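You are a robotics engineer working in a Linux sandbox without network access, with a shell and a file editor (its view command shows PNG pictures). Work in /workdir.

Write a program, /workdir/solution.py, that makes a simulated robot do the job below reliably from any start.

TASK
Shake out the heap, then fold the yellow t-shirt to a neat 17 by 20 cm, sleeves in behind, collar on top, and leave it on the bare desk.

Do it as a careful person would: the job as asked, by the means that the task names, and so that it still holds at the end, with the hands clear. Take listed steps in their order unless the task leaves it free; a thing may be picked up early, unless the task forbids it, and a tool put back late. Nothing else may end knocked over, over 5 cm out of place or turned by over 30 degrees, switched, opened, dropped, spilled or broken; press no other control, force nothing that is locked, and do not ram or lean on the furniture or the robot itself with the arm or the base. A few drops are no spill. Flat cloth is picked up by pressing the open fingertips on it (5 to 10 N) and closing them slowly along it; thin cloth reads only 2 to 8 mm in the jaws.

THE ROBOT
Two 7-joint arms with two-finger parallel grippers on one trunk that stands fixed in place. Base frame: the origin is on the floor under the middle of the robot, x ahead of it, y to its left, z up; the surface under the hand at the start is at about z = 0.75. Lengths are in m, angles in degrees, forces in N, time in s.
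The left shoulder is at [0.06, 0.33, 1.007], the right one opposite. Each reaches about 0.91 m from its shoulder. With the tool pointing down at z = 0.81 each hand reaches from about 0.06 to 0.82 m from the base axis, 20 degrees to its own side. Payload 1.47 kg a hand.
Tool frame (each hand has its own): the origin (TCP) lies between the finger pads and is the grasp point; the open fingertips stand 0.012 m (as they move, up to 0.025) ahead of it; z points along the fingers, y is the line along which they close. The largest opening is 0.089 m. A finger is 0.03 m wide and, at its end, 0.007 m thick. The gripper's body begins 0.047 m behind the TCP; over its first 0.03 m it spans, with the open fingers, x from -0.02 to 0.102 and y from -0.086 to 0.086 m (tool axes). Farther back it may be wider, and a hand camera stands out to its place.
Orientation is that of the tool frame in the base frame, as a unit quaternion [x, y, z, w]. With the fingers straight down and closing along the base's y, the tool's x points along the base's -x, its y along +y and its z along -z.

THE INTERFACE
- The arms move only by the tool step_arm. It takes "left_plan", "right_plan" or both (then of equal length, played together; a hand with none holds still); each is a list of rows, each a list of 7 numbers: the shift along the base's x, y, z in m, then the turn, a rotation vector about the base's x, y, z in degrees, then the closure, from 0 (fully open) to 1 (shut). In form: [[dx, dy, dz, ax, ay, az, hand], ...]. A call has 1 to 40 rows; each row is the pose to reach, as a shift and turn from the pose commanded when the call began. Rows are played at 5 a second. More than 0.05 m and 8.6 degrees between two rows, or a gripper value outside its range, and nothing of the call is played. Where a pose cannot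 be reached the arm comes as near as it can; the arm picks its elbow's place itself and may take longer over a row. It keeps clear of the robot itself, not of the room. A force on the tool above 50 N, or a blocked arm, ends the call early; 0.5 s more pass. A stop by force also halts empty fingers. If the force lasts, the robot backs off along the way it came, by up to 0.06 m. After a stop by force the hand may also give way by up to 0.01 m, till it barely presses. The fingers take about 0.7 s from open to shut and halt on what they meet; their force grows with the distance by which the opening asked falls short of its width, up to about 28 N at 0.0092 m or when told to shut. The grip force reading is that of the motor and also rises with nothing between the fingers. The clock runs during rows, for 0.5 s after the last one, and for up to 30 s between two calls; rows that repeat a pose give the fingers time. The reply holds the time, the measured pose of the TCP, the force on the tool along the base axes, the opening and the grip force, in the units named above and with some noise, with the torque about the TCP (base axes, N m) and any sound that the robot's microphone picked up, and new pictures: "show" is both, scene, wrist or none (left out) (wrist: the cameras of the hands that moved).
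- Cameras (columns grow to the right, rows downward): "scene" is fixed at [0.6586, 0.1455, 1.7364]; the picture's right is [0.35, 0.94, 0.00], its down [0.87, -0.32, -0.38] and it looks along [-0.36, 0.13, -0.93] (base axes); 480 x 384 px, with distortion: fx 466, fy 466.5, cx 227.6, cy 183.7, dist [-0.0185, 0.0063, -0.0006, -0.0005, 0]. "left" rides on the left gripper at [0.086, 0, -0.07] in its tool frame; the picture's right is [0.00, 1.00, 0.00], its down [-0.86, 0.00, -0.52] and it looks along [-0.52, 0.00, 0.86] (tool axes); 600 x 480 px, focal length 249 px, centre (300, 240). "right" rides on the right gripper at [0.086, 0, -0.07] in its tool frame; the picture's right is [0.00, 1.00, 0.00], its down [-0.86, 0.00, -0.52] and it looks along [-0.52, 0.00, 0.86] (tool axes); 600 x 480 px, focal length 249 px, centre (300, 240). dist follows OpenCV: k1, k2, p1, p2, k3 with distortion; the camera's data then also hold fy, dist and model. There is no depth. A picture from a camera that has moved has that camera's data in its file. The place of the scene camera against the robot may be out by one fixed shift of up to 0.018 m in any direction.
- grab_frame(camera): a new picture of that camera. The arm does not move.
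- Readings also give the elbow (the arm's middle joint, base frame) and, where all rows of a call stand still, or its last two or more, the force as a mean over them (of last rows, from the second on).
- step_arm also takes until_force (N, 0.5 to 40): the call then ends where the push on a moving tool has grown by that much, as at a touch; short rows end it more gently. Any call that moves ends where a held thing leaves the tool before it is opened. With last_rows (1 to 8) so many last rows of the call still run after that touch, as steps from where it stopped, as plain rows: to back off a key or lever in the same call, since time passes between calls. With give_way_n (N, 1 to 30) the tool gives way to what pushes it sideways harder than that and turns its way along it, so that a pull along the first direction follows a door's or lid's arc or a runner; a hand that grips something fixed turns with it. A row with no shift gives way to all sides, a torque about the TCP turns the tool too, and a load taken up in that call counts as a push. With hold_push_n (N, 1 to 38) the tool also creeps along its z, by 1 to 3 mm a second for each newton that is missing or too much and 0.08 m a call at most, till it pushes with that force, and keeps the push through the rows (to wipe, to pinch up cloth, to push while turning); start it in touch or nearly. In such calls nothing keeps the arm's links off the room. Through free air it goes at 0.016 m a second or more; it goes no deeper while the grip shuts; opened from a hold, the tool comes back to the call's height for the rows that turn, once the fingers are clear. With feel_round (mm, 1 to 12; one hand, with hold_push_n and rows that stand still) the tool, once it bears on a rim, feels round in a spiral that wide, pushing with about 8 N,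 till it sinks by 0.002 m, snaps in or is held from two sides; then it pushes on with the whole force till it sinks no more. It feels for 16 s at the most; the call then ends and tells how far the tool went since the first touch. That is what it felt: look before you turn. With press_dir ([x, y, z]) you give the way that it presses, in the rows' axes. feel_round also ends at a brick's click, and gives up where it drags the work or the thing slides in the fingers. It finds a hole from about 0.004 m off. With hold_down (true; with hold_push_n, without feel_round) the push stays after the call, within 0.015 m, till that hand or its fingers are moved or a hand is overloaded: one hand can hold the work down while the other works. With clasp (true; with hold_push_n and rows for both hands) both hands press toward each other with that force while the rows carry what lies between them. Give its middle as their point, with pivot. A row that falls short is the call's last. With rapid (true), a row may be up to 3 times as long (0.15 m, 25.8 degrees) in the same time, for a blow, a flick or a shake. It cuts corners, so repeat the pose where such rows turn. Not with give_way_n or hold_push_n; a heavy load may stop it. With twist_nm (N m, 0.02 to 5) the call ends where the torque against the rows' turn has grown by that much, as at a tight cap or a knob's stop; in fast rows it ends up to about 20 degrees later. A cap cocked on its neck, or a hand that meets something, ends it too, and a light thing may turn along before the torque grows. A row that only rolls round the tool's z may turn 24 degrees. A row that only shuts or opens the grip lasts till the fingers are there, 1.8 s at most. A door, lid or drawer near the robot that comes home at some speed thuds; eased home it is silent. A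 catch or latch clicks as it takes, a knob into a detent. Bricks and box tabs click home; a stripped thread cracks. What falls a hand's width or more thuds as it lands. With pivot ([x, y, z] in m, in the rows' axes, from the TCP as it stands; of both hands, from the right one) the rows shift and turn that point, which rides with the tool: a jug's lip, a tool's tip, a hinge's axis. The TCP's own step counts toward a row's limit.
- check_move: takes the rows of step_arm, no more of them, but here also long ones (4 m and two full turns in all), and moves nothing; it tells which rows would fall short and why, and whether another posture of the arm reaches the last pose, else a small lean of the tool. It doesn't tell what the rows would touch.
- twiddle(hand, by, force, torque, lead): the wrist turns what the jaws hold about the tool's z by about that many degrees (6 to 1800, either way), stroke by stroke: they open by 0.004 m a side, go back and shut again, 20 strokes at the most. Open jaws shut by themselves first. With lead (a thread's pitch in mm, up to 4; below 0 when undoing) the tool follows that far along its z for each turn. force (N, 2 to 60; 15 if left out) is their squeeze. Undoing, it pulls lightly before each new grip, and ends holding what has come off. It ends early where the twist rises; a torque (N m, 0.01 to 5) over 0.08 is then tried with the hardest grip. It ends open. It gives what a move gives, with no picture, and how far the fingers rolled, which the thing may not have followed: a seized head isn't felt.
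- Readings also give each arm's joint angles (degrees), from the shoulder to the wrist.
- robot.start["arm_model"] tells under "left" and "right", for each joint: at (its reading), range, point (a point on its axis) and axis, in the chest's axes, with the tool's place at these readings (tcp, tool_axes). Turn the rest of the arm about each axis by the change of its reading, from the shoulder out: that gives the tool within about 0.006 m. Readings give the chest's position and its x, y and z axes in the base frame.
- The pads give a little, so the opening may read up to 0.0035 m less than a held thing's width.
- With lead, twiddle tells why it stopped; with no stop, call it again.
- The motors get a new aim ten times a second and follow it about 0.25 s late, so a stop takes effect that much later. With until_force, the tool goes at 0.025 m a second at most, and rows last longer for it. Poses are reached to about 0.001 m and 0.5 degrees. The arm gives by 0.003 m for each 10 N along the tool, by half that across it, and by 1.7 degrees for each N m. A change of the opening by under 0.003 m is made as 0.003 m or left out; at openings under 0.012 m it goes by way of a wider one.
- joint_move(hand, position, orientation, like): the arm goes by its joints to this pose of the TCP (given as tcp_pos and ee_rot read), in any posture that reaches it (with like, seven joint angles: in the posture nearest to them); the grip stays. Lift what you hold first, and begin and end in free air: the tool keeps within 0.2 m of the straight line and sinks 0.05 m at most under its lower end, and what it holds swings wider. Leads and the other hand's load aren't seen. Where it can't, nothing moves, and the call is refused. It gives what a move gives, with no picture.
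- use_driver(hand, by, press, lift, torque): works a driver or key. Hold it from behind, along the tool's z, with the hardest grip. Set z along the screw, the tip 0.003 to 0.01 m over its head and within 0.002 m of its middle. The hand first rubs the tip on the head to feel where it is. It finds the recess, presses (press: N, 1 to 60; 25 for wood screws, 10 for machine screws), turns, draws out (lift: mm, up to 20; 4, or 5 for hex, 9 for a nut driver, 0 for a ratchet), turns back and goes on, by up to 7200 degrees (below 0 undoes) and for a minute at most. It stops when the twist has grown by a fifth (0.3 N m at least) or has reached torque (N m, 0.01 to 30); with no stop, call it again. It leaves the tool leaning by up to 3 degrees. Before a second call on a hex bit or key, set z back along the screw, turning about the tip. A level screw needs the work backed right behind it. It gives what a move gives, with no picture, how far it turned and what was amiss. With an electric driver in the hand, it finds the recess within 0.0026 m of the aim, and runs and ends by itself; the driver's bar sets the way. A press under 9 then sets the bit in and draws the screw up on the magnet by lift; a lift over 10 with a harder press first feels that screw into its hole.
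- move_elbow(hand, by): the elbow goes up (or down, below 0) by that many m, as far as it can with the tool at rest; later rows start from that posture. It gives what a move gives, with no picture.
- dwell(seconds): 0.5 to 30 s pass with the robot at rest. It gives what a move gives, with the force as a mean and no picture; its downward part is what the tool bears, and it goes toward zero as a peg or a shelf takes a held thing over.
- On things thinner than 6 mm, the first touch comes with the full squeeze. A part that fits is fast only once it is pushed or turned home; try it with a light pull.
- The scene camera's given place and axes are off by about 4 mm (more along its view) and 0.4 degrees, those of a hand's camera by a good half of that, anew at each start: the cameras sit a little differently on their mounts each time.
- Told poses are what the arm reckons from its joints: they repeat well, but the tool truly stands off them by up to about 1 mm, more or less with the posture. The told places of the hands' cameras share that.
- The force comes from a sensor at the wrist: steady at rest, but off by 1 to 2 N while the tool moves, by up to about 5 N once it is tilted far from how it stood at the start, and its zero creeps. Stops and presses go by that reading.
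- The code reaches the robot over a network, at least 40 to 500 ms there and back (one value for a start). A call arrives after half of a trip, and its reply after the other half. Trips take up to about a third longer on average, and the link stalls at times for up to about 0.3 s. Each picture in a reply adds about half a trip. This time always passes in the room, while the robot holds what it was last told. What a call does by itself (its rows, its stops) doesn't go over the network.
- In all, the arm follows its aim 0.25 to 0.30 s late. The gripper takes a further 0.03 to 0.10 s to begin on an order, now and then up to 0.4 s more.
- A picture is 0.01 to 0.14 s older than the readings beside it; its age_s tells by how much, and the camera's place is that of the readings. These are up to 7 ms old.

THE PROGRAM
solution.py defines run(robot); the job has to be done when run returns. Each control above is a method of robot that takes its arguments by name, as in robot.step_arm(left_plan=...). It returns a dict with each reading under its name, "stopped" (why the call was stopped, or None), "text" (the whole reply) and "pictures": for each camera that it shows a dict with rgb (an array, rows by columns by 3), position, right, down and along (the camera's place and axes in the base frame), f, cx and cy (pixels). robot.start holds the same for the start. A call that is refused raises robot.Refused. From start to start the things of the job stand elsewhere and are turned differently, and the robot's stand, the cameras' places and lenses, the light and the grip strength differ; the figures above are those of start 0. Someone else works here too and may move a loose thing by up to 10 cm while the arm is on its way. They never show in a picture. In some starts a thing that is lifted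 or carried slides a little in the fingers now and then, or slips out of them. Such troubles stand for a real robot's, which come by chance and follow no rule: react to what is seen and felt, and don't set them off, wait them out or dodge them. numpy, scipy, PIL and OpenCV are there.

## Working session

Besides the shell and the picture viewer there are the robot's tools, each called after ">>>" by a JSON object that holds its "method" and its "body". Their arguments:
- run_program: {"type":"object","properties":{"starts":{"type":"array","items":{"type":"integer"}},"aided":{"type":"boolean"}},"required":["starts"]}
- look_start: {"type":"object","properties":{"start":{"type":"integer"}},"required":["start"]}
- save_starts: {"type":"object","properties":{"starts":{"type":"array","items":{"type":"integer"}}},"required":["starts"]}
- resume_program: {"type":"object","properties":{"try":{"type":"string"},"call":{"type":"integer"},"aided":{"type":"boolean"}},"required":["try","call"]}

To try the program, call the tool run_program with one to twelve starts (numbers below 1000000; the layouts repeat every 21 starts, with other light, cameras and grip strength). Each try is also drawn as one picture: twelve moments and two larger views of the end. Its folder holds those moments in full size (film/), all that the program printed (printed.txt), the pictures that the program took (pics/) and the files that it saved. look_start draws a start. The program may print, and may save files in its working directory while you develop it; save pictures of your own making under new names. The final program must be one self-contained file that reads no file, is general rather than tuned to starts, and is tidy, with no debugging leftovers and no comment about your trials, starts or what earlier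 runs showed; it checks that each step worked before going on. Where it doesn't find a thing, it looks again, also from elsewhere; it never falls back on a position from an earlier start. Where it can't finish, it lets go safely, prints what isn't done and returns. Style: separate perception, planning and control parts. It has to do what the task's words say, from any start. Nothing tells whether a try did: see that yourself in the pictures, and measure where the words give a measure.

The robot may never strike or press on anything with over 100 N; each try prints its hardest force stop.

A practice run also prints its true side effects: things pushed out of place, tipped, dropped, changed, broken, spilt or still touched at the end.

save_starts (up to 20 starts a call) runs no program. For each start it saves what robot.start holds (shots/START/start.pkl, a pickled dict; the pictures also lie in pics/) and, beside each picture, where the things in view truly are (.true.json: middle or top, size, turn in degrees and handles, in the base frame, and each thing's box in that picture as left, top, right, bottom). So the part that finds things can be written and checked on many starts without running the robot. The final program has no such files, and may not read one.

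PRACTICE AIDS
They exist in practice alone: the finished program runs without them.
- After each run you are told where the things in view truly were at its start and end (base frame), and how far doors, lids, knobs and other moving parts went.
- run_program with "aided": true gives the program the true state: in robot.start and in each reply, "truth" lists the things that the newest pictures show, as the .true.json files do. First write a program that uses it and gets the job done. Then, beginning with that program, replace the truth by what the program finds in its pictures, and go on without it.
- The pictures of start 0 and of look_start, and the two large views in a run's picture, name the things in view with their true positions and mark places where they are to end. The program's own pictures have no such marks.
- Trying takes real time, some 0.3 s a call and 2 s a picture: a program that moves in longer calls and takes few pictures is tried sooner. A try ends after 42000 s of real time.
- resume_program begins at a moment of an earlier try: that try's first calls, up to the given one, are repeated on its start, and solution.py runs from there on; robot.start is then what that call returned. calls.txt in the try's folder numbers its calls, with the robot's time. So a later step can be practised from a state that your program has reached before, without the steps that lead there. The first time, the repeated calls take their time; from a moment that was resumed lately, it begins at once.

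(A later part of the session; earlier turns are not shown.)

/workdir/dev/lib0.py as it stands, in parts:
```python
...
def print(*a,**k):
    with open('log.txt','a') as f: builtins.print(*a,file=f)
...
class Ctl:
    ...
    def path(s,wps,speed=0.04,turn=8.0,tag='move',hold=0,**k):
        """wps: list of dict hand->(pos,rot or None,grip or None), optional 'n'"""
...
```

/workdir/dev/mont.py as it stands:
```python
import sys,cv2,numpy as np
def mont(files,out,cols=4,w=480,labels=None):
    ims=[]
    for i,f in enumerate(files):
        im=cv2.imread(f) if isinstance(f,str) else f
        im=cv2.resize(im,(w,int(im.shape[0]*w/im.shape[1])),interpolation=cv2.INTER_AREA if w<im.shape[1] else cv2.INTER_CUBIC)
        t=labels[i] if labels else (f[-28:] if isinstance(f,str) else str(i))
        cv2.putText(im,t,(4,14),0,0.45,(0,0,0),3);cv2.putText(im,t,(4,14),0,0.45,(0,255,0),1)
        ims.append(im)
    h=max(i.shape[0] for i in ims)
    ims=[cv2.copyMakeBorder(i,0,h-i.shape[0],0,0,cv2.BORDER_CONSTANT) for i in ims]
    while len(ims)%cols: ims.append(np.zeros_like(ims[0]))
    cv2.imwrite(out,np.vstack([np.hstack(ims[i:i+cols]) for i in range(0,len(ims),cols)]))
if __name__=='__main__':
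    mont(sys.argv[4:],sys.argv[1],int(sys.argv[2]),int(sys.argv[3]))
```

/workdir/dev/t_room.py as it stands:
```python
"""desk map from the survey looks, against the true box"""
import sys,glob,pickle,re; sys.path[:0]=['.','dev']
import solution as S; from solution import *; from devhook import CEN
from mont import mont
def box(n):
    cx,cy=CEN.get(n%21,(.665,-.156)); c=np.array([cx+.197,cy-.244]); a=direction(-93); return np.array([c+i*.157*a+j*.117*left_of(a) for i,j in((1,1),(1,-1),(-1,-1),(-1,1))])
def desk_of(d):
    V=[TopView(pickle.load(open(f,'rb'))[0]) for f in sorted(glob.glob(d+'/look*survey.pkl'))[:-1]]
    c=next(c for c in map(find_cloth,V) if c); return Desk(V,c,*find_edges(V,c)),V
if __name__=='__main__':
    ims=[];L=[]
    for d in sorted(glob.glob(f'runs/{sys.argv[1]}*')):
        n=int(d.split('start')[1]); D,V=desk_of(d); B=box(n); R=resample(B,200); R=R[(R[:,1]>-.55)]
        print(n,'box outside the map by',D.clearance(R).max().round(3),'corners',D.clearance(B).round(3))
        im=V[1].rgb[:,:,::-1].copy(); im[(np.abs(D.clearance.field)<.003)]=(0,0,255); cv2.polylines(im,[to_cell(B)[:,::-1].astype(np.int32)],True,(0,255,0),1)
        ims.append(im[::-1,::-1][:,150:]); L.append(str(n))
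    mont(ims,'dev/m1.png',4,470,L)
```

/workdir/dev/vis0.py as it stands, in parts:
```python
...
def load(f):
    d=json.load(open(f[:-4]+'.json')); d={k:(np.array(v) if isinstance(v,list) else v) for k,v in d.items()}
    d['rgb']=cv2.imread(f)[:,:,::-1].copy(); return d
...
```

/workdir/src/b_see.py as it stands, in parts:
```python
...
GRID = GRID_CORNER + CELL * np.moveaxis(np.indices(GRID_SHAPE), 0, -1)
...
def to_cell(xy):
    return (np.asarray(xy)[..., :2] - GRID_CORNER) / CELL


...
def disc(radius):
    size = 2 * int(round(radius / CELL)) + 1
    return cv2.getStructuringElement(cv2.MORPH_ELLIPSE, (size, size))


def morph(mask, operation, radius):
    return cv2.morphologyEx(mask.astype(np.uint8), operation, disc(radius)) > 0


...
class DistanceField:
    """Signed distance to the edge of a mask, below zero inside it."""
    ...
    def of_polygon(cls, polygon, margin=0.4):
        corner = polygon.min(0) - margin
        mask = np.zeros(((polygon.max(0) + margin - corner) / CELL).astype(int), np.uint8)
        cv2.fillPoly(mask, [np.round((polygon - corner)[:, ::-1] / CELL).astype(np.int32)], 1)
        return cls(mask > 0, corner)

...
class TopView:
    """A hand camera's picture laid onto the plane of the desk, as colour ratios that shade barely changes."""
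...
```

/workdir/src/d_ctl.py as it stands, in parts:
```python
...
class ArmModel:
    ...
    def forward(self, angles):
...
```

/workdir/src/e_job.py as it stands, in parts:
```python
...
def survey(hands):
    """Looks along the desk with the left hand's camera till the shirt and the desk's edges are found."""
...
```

```bash
cd /workdir; cat > dev/t_drift.py <<'E'
"""does a least-change IK predict the twist after a call?"""
import sys; sys.path[:0]=['.','dev']
from t_clear import *
def track(h,q,q1,W):
    m=M[h]; q=np.radians(q); p0,R0,*_=m.forward(q); p1,R1,*_=m.forward(np.radians(q1)); rv=Rotation.from_matrix(R1@R0.T).as_rotvec()
    for s in np.r_[np.linspace(0,1,12)[1:],1,1]:
        t,R,P,A=m.forward(q); e=np.r_[p0+s*(p1-p0)-t,.3*Rotation.from_matrix(Rotation.from_rotvec(s*rv).as_matrix()@R0@R.T).as_rotvec()]
        J=np.vstack([np.cross(A,t-P).T,.3*A.T])*W; q=q+W*(J.T@np.linalg.solve(J@J.T+1e-5*np.eye(6),e))
    return np.degrees(q)
D=[]
for d in sorted(glob.glob('runs/030*')):
    last=None; kinds=dict(re.findall(r'^\s*(\d+)\D.*?(joint_move|step_arm)',open(d+'/calls.txt').read(),re.M))
    for l in open(d+'/log.txt'):
        m=re.match(r'#(\d+) \S+ t=(\S+) (\S+) .*r:(\[.*?\]).*?q(\[.*?\])',l)
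        if not m: continue
        q=np.array(eval(m[5]),float)
        if last is not None and np.abs(q-last).max()>15 and m[3].endswith('move'): D.append((m[3],last,q))
        last=q
E=[(w,b[2]-a[2],track('right',a,b,np.ones(7))[2]-a[2],a[2]) for w,a,b in D]
for w in sorted({e[0] for e in E}):
    x=np.array([e[1:] for e in E if e[0]==w]); print(w,len(x),'from %.0f drift %.0f±%.0f pred %.0f err %.1f±%.1f'%(x[:,2].mean(),x[:,0].mean(),x[:,0].std(),x[:,1].mean(),(x[:,0]-x[:,1]).mean(),(x[:,0]-x[:,1]).std()))
E
python dev/t_drift.py
```

```text
fold/fold_across/move 17 from 11 drift -0±4 pred -1 err 1.1±0.8
fold_across/lay_over/move 17 from 9 drift 0±4 pred -0 err 0.4±0.8
fold_across/travel/move 17 from -6 drift 15±14 pred 13 err 2.2±2.6
fold_flap/lay_over/move 4 from 14 drift -8±5 pred -8 err -0.2±0.1
lay_by_sleeves/lay/move 40 from 13 drift -1±7 pred -0 err -0.3±1.4
lay_over/let_go/move 11 from 11 drift 13±6 pred 13 err 0.0±0.8
pinch/travel/move 95 from 2 drift 10±11 pred 11 err -0.4±1.7
run/draw_out/move 50 from 16 drift -1±13 pred -1 err -0.4±1.6
run/lay_by_sleeves/move 20 from 13 drift 3±1 pred 2 err 0.2±0.7
run/put_down/move 11 from 9 drift -6±5 pred -5 err -1.5±1.2
run/shake_out/move 61 from 14 drift -0±4 pred -0 err 0.0±1.0
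shake_out/lay/move 60 from 11 drift 1±6 pred 1 err -0.1±1.2
stretch/pull_at/move 50 from 14 drift 1±2 pred 1 err -0.0±0.8
view/travel/move 137 from 10 drift -9±23 pred -7 err -1.7±8.1
```

```bash
cd /workdir; grep -E "t=1(3[6-9]|4[0-6])\." -A1 runs/027_start649/log.txt | cut -c1-300 | head -14; python dev/t_room.py 027 | tail -12
```

```text
#63 [1819] t=137.9 run/draw_out/move l:[0.4999, 0.0666, 1.0379] F[0.3, -3.4, -0.4] w0.0024 g6.8 q[23, 7, 8, 98, -1, 76, 1] r:[0.5161, -0.1883, 1.0376] F[-0.5, 3.6, -0.1] w0.0036 g9.5 q[4, 0, 13, 106, 0, 74, 0]
#64 [1880] t=140.9 run/draw_out/move l:[0.7987, 0.0709, 0.7864] F[0.1, -2.8, 0.8] w0.0024 g6.6 q[18, 61, 3, 63, -4, 31, 2] r:[0.7986, -0.1862, 0.7872] F[-0.5, 2.9, 0.0] w0.0036 g9.7 q[7, 58, 7, 65, -9, 40, 4]
#65 [1927] t=143.1 draw_out/let_go/move l:[0.7989, 0.0723, 0.7833] F[-0.1, -0.4, 0.0] w0.0297 g0.0 q[18, 62, 2, 62, -4, 32, 2] r:[0.7995, -0.1878, 0.7841] F[-0.5, 0.2, 0.0] w0.0297 g0.1 q[7, 58, 7, 64, -9, 40, 4]
#66 [1944] t=144.6 draw_out/let_go/move l:[0.7985, 0.0725, 0.8543] F[-0.1, -0.3, 0.6] w0.0297 g0.0 q[17, 54, 4, 63, -4, 37, 1] r:[0.7994, -0.1882, 0.8554] F[0.2, -0.2, 0.7] w0.0297 g0.1 q[6, 52, 8, 63, -8, 48, 4]
#67 [1947] t=148.0 view/travel/move l:[0.5085, -0.0589, 1.1719] F[-0.5, -0.5, 0.2] w0.0885 g0.0 q[46, 15, 1, 70, -15, 82, 47] r:[0.3454, -0.3601, 1.1027] F[-0.1, 0.2, 0.0] w0.0885 g0.1 q[-7, -46, 0, 135, 1, 81, -7]
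630 box outside the map by 0.013 corners [-0.132 -0.006  0.013 -0.006]
632 box outside the map by 0.017 corners [-0.204  0.001  0.017 -0.006]
634 box outside the map by 0.014 corners [-0.215 -0.004  0.014 -0.006]
635 box outside the map by 0.01 corners [-0.136 -0.002  0.01  -0.008]
637 box outside the map by 0.009 corners [-0.116 -0.002  0.009 -0.016]
638 box outside the map by 0.016 corners [-0.22   0.002  0.016 -0.008]
640 box outside the map by 0.007 corners [-0.08  -0.002  0.007 -0.01 ]
641 box outside the map by 0.011 corners [-0.118  0.     0.011 -0.008]
643 box outside the map by 0.011 corners [-0.124 -0.001  0.011 -0.01 ]
644 box outside the map by 0.01 corners [-0.12  -0.002  0.01  -0.012]
646 box outside the map by 0.013 corners [-0.122 -0.005  0.013 -0.008]
649 box outside the map by 0.332 corners [-0.006  0.086  0.332  0.308]
```

View /workdir/dev/m1.png

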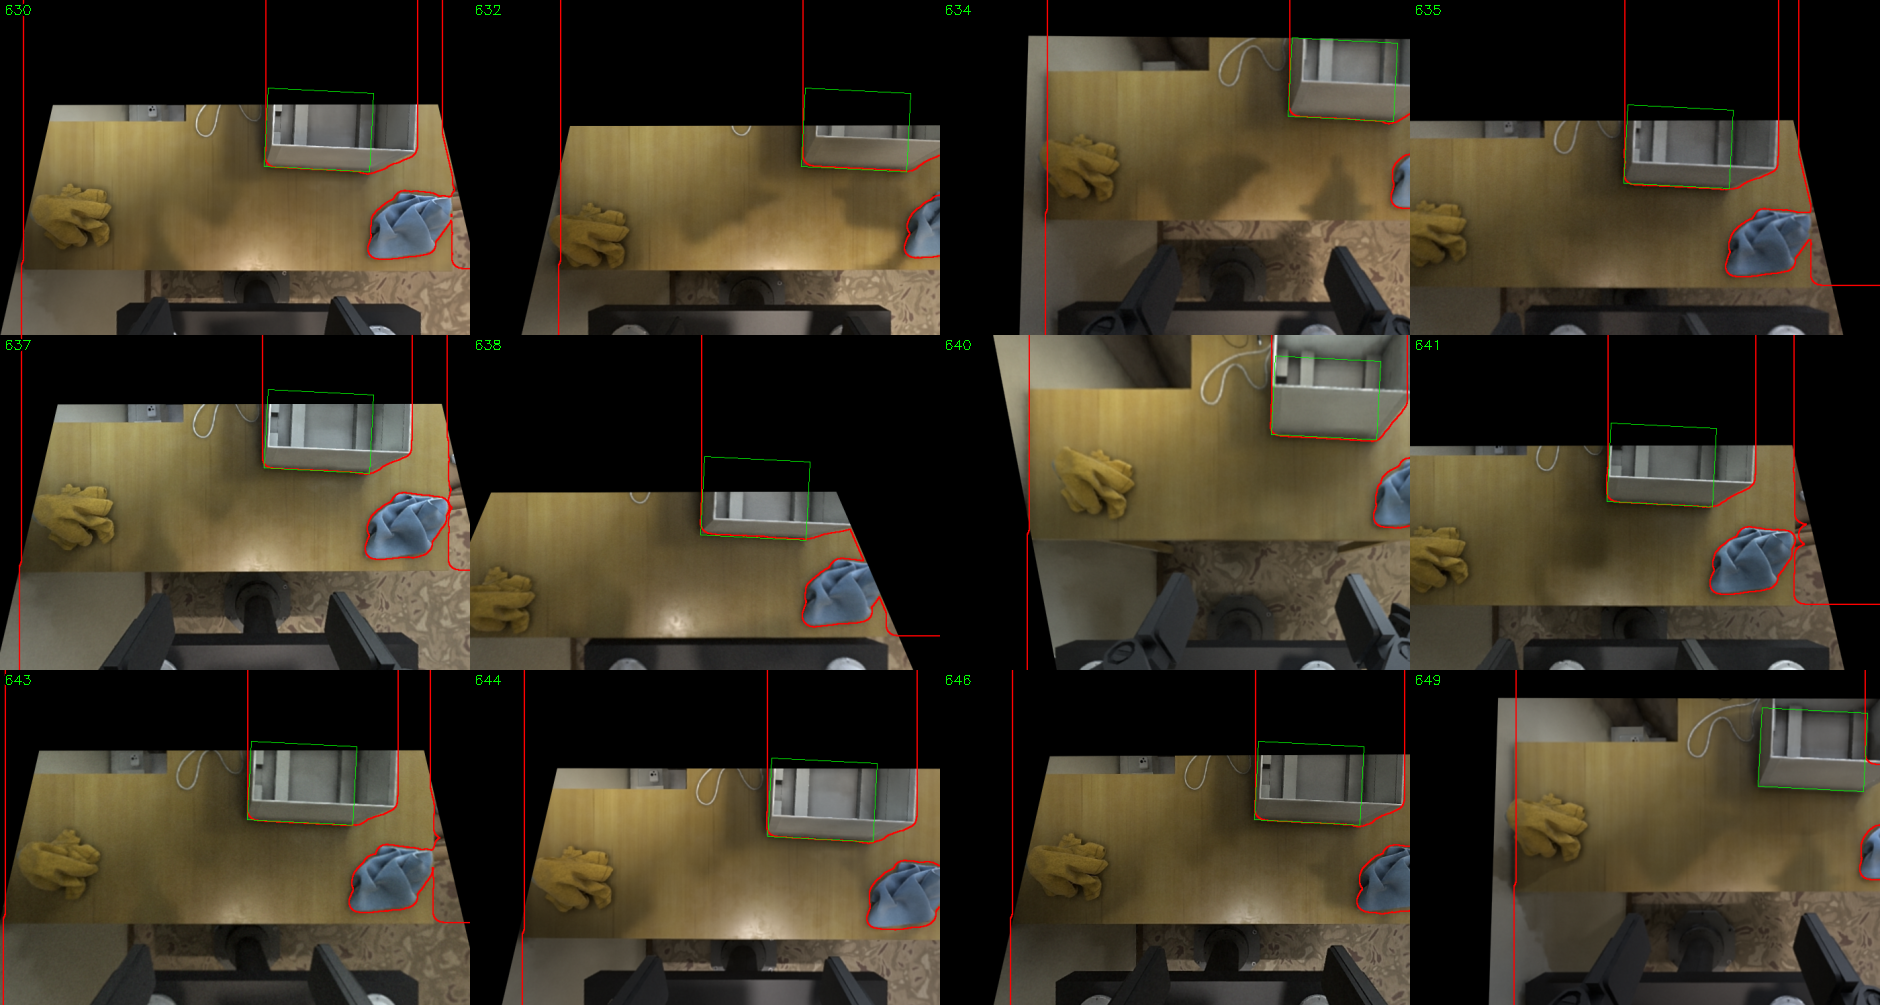

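```bash
cd /workdir; ls runs/*/look*survey.pkl | cut -d/ -f2 | uniq -c | awk '{printf "%s:%s ",$2,$1}' | sed 's/_start/\//g'; echo; cat > dev/t_room2.py <<'E'
import sys; sys.path[:0]=['.','dev']
from t_room import *
ims=[];L=[]
for d in sys.argv[1:]:
    D,V=desk_of('runs/'+d); print(d,D.near,D.far,D.left); x,y=np.moveaxis(GRID,-1,0)
    for v in V:
        top=(x>D.near+.004)&(x<D.far-.004)&(y<D.left-.004)&v.seen; p=np.percentile(v.yellow[top],60)
        ims.append(cv2.applyColorMap(np.clip(128+400*(v.yellow-p),0,255).astype(np.uint8)*v.seen,cv2.COLORMAP_JET)[::-1,::-1][:,150:]); L.append('%.2f'%p)
mont(ims,'dev/m1.png',3,470,L)
E
python dev/t_room2.py 027_start649 027_start634
```

```text
018/525:4 018/528:4 018/530:4 018/536:4 018/547:4 018/550:4 018/553:4 018/554:5 018/573:4 018/577:4 018/584:4 018/585:4 019/536:1 020/536:1 021/536:2 022/536:2 023/536:2 024/536:2 025/536:1 026/588:4 026/591:4 026/595:4 026/598:4 026/601:4 026/605:4 026/610:4 026/614:4 026/617:4 026/620:4 026/623:4 026/627:4 027/630:4 027/632:4 027/634:4 027/635:4 027/637:4 027/638:4 027/640:4 027/641:4 027/643:4 027/644:4 027/646:4 027/649:4 028/634:10 029/605:4 030/651:4 030/653:4 030/654:4 030/656:4 030/658:4 030/659:4 030/661:4 030/662:4 030/664:4 030/665:4 030/667:4 030/670:4 
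027_start649 0.43600000000000005 0.884 0.4880000000000001
027_start634 0.44400000000000006 0.888 0.4840000000000001
```

View /workdir/dev/m1.png

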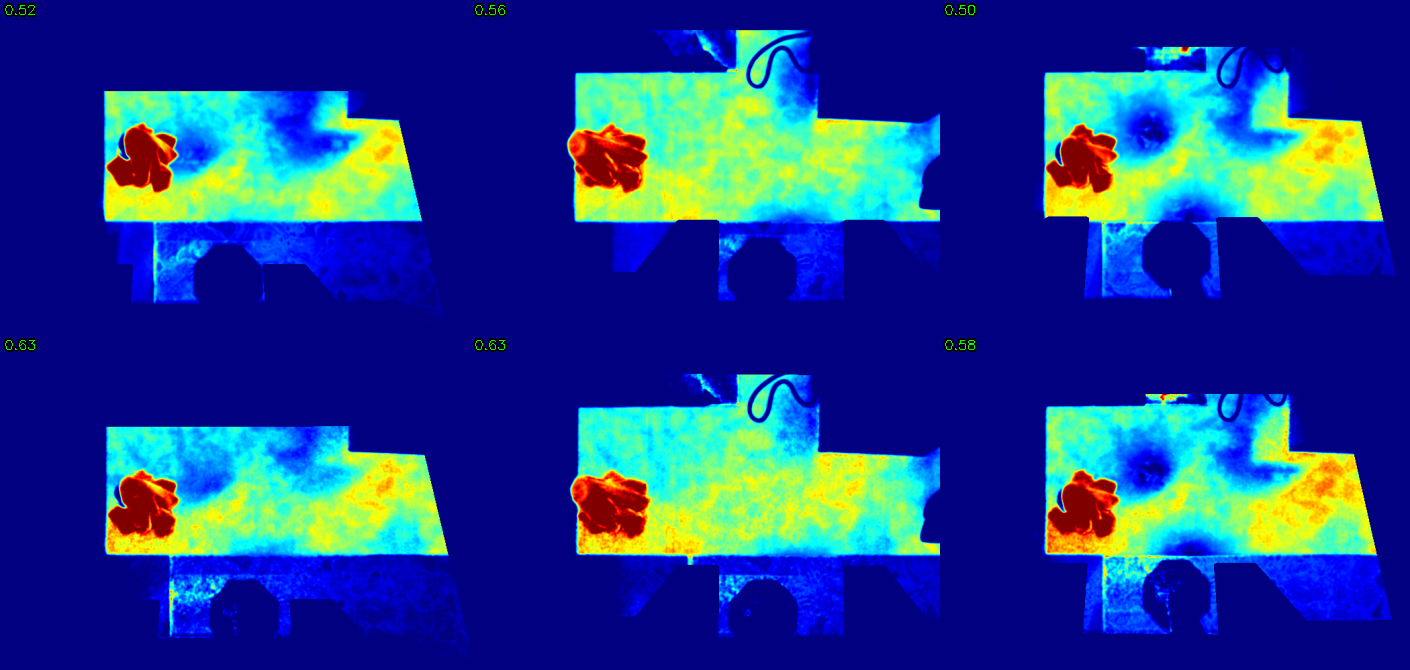

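```bash
cd /workdir; cat > dev/t_room3.py <<'E'
import sys; sys.path[:0]=['.','dev']
from t_room import *
x,y=np.moveaxis(GRID,-1,0); R=[]
for d in sorted(sum([glob.glob(f'runs/{r}*') for r in('018','026','027','030')],[])):
    n=int(d[-3:]); cx,cy=CEN.get(n%21,(.665,-.156)); B=DistanceField.of_polygon(box(n),1.)(GRID)
    V=[TopView(pickle.load(open(f,'rb'))[0]) for f in sorted(glob.glob(d+'/look*survey.pkl'))[:3]]
    top=(abs(x-cx)<.215)&(y<cy+.63); P=[np.percentile(v.yellow[top&v.seen],60) for v in V]
    rel=np.max([np.where(v.seen,v.yellow-p,-1) for v,p in zip(V,P)],0).astype(np.float32)
    red=np.max([np.where(v.seen,v.redness-np.median(v.redness[top&v.seen]),-1) for v in V],0).astype(np.float32)
    cl=cv2.morphologyEx(rel,cv2.MORPH_CLOSE,disc(.012)); free=top&(B>.012)&(y>cy-.3)&(rel>-1)
    R.append((n,P[1],np.percentile(rel[top&(B<-.012)],99.5),cl[free].min(),np.percentile(red[top&(B<-.012)],99.5),cv2.morphologyEx(red,cv2.MORPH_CLOSE,disc(.012))[free].min()))
R=np.array(R); np.set_printoptions(suppress=True,precision=2,linewidth=200)
for i,k in enumerate('wood box glare redbox redglare'.split()): print(k,np.percentile(R[:,i+1],[0,5,25,50,75,95,100]))
print(R[np.argsort(R[:,3]-R[:,2])[:6]])
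E
python dev/t_room3.py
```

```text
wood [0.47 0.52 0.58 0.6  0.64 0.68 0.69]
box [-0.31 -0.3  -0.28 -0.26 -0.24 -0.23 -0.23]
glare [-0.36 -0.29 -0.19 -0.15 -0.12 -0.09 -0.07]
redbox [-0.09 -0.08 -0.07 -0.06 -0.05 -0.04 -0.04]
redglare [-0.09 -0.07 -0.06 -0.04 -0.03 -0.02 -0.01]
[[585.     0.51  -0.25  -0.36  -0.05  -0.07]
 [530.     0.58  -0.23  -0.29  -0.04  -0.02]
 [627.     0.63  -0.25  -0.28  -0.05  -0.07]
 [547.     0.55  -0.24  -0.27  -0.05  -0.03]
 [654.     0.68  -0.3   -0.29  -0.08  -0.09]
 [646.     0.64  -0.25  -0.24  -0.05  -0.01]]
```

```bash
cd /workdir; cat > dev/t_room4.py <<'E'
import sys; sys.path[:0]=['.','dev']
from t_room import *
x,y=np.moveaxis(GRID,-1,0); ims=[];L=[]
for d in sorted(sum([glob.glob(f'runs/{r}*') for r in('018','026','027','030')],[])):
    n=int(d[-3:]); cx,cy=CEN.get(n%21,(.665,-.156))
    if n not in(585,530,627,547,654,646,649,638): continue
    V=[TopView(pickle.load(open(f,'rb'))[0]) for f in sorted(glob.glob(d+'/look*survey.pkl'))[:3]]
    top=(abs(x-cx)<.215)&(y<cy+.63); P=[np.percentile(v.yellow[top&v.seen],60) for v in V]
    rel=np.max([np.where(v.seen,v.yellow-p,-1) for v,p in zip(V,P)],0).astype(np.float32)
    im=cv2.applyColorMap(np.clip(190+350*rel,0,255).astype(np.uint8),cv2.COLORMAP_JET); im[abs(rel+.21)<.006]=0
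    ims.append(im[::-1,::-1][:,150:]); L.append(str(n))
mont(ims,'dev/m1.png',4,470,L)
E
python dev/t_room4.py
```

```text
(no output)
```

View /workdir/dev/m1.png

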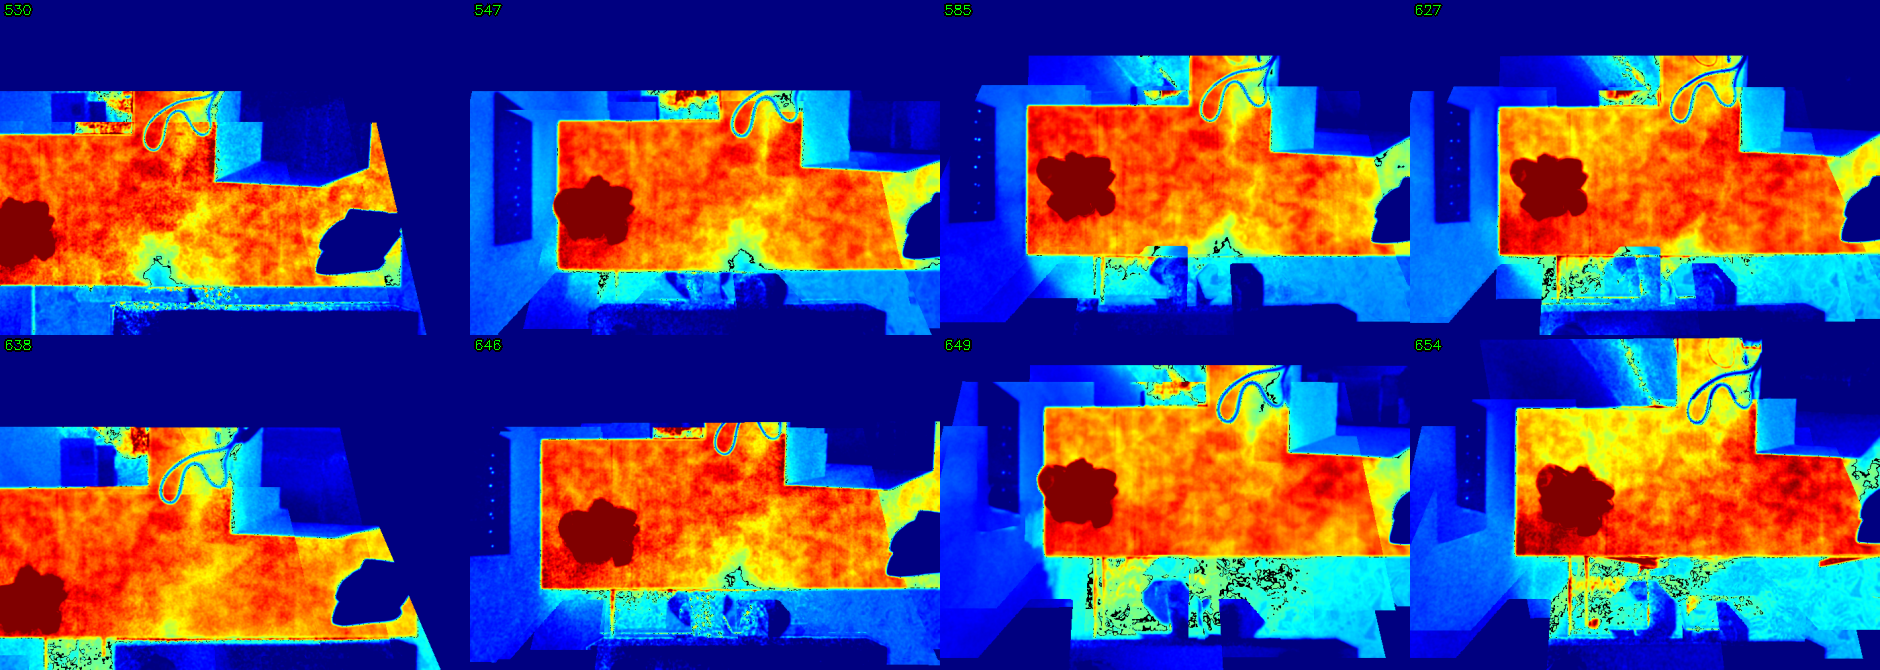

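```bash
cd /workdir; cp -r src dev/src_030; cat dev/ed.py; cat > dev/t_room4.py <<'E'
import sys; sys.path[:0]=['.','dev']
from t_room import *
x,y=np.moveaxis(GRID,-1,0); K={'box':[],'right':[],'glare':[]}
for d in sorted(sum([glob.glob(f'runs/{r}*') for r in('018','026','027','030')],[])):
    n=int(d[-3:]); cx,cy=CEN.get(n%21,(.665,-.156))
    V=[TopView(pickle.load(open(f,'rb'))[0]) for f in sorted(glob.glob(d+'/look*survey.pkl'))[:3]]
    top=(abs(x-cx)<.219)&(y<cy+.636); P=[np.percentile(v.yellow[top&v.seen],60) for v in V]
    rel=np.max([np.where(v.seen,v.yellow-p,-1) for v,p in zip(V,P)],0).astype(np.float32)
    st=ndimage.maximum_filter(ndimage.gaussian_gradient_magnitude(rel,2),3); lab,k=ndimage.label(morph(top&(rel<-.17),cv2.MORPH_OPEN,.02))
    for i in range(1,k+1):
        m=lab==i; rim=morph(m,cv2.MORPH_GRADIENT,.002)&(abs(x-cx)<.205); c=GRID[m].mean(0)-(cx,cy)
        kind='box' if m[tuple(to_cell((cx+.15,cy-.15)).astype(int))] else 'right' if c[1]<-.35 else 'glare'
        K[kind].append((m.sum()*4e-2,np.median(st[rim]),np.median(rel[m])))
        if kind=='glare': print(n,c.round(2),np.round(K[kind][-1],3))
np.set_printoptions(suppress=True,precision=3)
for k,v in K.items(): print(k,len(v),np.min(v,0),np.max(v,0))
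E
python dev/t_room4.py
```

```text
def sub(p,*pairs):
    p='/workdir/'+p; s=open(p).read()
    for a,b in zip(pairs[::2],pairs[1::2]):
        assert s.count(a)==1,(p,a,s.count(a))
        s=s.replace(a,b)
    open(p,'w').write(s)
def between(p,a,b,new):
    p='/workdir/'+p; s=open(p).read(); i=s.index(a); j=s.index(b,i) if b else len(s); open(p,'w').write(s[:i]+new+s[j:])
530 [-0.18  0.08] [ 5.168e+01  1.000e-02 -2.520e-01]
547 [-0.19  0.09] [ 4.524e+01  7.000e-03 -2.250e-01]
585 [-0.2   0.06] [ 2.508e+01  8.000e-03 -2.050e-01]
610 [-0.2   0.08] [ 2.296e+01  6.000e-03 -2.020e-01]
646 [-0.19  0.07] [ 3.40e+01  9.00e-03 -2.14e-01]
664 [-0.19  0.06] [ 4.78e+01  1.00e-02 -2.32e-01]
box 48 [500.32    0.059  -1.   ] [2084.72     0.103   -0.398]
right 48 [72.76   0.033 -1.   ] [1494.32     0.13    -0.286]
glare 6 [22.96   0.006 -0.252] [51.68   0.01  -0.202]
```

```bash
cd /workdir; grep -h -B1 "keep_upright" runs/030*/log.txt | grep -oE "t=[0-9.]+ [a-z_/]+|q\[[^]]*\]" | paste -s | sed 's/\t/ /g; s/t=/\nt=/g' | head -9; cat > dev/t_elb.py <<'E'
import sys; sys.path[:0]=['.','dev']
from t_clear import *
for d in sorted(glob.glob('runs/0*')):
    try: Ls=open(d+'/log.txt').read().split('\n')
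    except: continue
    n=int(d.split('start')[1][:3].strip('_')); wall=CEN.get(n%21,(.665,-.156))[1]+.64; best=[]
    for l,l2 in zip(Ls,Ls[1:]):
        m=re.match(r'#(\d+) \S+ t=(\S+) (\S+) .*?l:(\[.*?\]).*?q(\[.*?\])',l)
        if not m: continue
        P=M['left'].forward(np.radians(eval(m[5])))[2]; best.append((wall-P[2:4,1]).min())
        if 'left' in l2 and ('leant' in l2 or 'outside' in l2): print(d[5:],m[2],P[3].round(2),(wall-P[2:4,1]).round(3),l2[8:70])
    if best and d[5:8] in('027','030') and min(best)<.12: print(d[5:],'least',round(min(best),3))
E
python dev/t_elb.py | tail -30
```

```text
t=16.3 view/travel/move q[-5, -39, -29, 117, -8, 80, -31] q[-6, -45, 0, 134, 1, 81, -6] 
t=18.0 look/view/keep_upright q[-50, -31, -2, 117, 15, 82, -52] 
t=39.9 view/travel/move q[16, -15, 30, 114, 10, 58, -7] 
t=41.4 shake_out/view/keep_upright q[51, -12, -1, 115, -1, 57, 1] 
t=72.6 view/travel/move q[-28, -53, 26, 124, 23, 85, -6] q[20, -48, -16, 134, -13, 83, 9] 
t=74.4 look/view/keep_upright q[22, -43, 2, 125, -7, 80, 24] 
t=895.2 view/travel/move q[42, -50, -29, 140, -30, 68, 26] q[-1, -45, -3, 134, -2, 81, -4] 
t=896.9 look/view/keep_upright q[0, -42, 0, 141, 0, 60, 0] 
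010_start253 273.0 [-0.04  0.43  1.27] [0.09  0.108] ['the left forearm leant on something, up to 64 N', 'hardest p
015_start480 271.6 [0.08 0.46 1.27] [0.04  0.076] ['the left forearm leant on something, up to 18 N', 'stops so 
017_start480 282.7 [0.02 0.43 1.28] [0.084 0.102] ['the left forearm leant on something, up to 20 N', 'stops so 
018_start547 225.4 [-0.02  0.43  1.27] [0.096 0.105] ['the left forearm leant on something, up to 37 N']
018_start547 229.2 [0.1  0.34 1.3 ] [0.198 0.199] ['the left forearm leant on something, up to 36 N']
018_start547 267.8 [-0.1   0.43  1.24] [0.102 0.106] ['the left forearm leant on something, up to 16 N', 'stopped i
018_start547 269.8 [0.07 0.34 1.3 ] [0.177 0.194] ['the left forearm leant on something, up to 11 N']
018_start550 109.0 [-0.06  0.36  1.28] [0.113 0.121] ['the left forearm leant on something, up to 27 N', 'stopped i
027_start634 least 0.093
027_start640 least 0.118
027_start649 least 0.101
030_start654 least 0.094
030_start670 least 0.094
```

```bash
cd /workdir; python - <<'E'
s=open('dev/t_elb.py').read()
s=s.replace("P=M['left'].forward(np.radians(eval(m[5])))[2]; best.append((wall-P[2:4,1]).min())","P,A=M['left'].forward(np.radians(eval(m[5])))[2:]; g=wall-(P[3]+.07*A[3])[1]; best.append((round(float(g),3),m[2],m[3],m[5]))")
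s=s.replace("(wall-P[2:4,1]).round(3)","round(g,3),A[3].round(1)").replace("min(best)<.12","min(best)[0]<.08").replace("round(min(best),3)","min(best)")
open('dev/t_elb.py','w').write(s)
E
python dev/t_elb.py | cut -c1-150
```

```text
010_start253 273.0 [-0.04  0.43  1.27] 0.048 [ 0.5  0.9 -0.1] ['the left forearm leant on something, up to 64 N', 'hardest p
015_start480 271.6 [0.08 0.46 1.27] 0.042 [ 0.8  0.5 -0.3] ['the left forearm leant on something, up to 18 N', 'stops so 
017_start480 282.7 [0.02 0.43 1.28] 0.043 [ 0.5  0.8 -0.2] ['the left forearm leant on something, up to 20 N', 'stops so 
018_start547 225.4 [-0.02  0.43  1.27] 0.041 [ 0.3  0.9 -0.2] ['the left forearm leant on something, up to 37 N']
018_start547 229.2 [0.1  0.34 1.3 ] 0.129 [ 0.  1. -0.] ['the left forearm leant on something, up to 36 N']
018_start547 267.8 [-0.1   0.43  1.24] 0.04 [ 0.3  0.9 -0.2] ['the left forearm leant on something, up to 16 N', 'stopped i
018_start547 269.8 [0.07 0.34 1.3 ] 0.128 [ 0.3  0.9 -0. ] ['the left forearm leant on something, up to 11 N']
018_start550 109.0 [-0.06  0.36  1.28] 0.052 [ 0.2  1.  -0. ] ['the left forearm leant on something, up to 27 N', 'stopped i
027_start632 least (0.072, '129.7', 'run/lay_by_sleeves/move', '[30, -31, -15, 144, -9, 67, 8]')
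027_start634 least (0.062, '1.2', '__init__/survey/raise_straight', '[52, -14, -23, 103, -6, 90, -151]')
027_start640 least (0.07, '1.5', '__init__/survey/raise_straight', '[40, -27, -19, 114, -8, 92, -157]')
027_start649 least (0.055, '9.8', 'run/__init__/survey', '[21, -30, 2, 108, -6, 83, 22]')
030_start653 least (0.079, '1.3', '__init__/survey/raise_straight', '[32, -28, -14, 115, -6, 92, -161]')
030_start654 least (0.052, '37.6', 'run/shake_out/move', '[-18, 25, 22, 110, -12, 48, 8]')
030_start670 least (0.067, '9.6', 'run/__init__/survey', '[35, -21, 2, 101, -11, 84, 37]')
```

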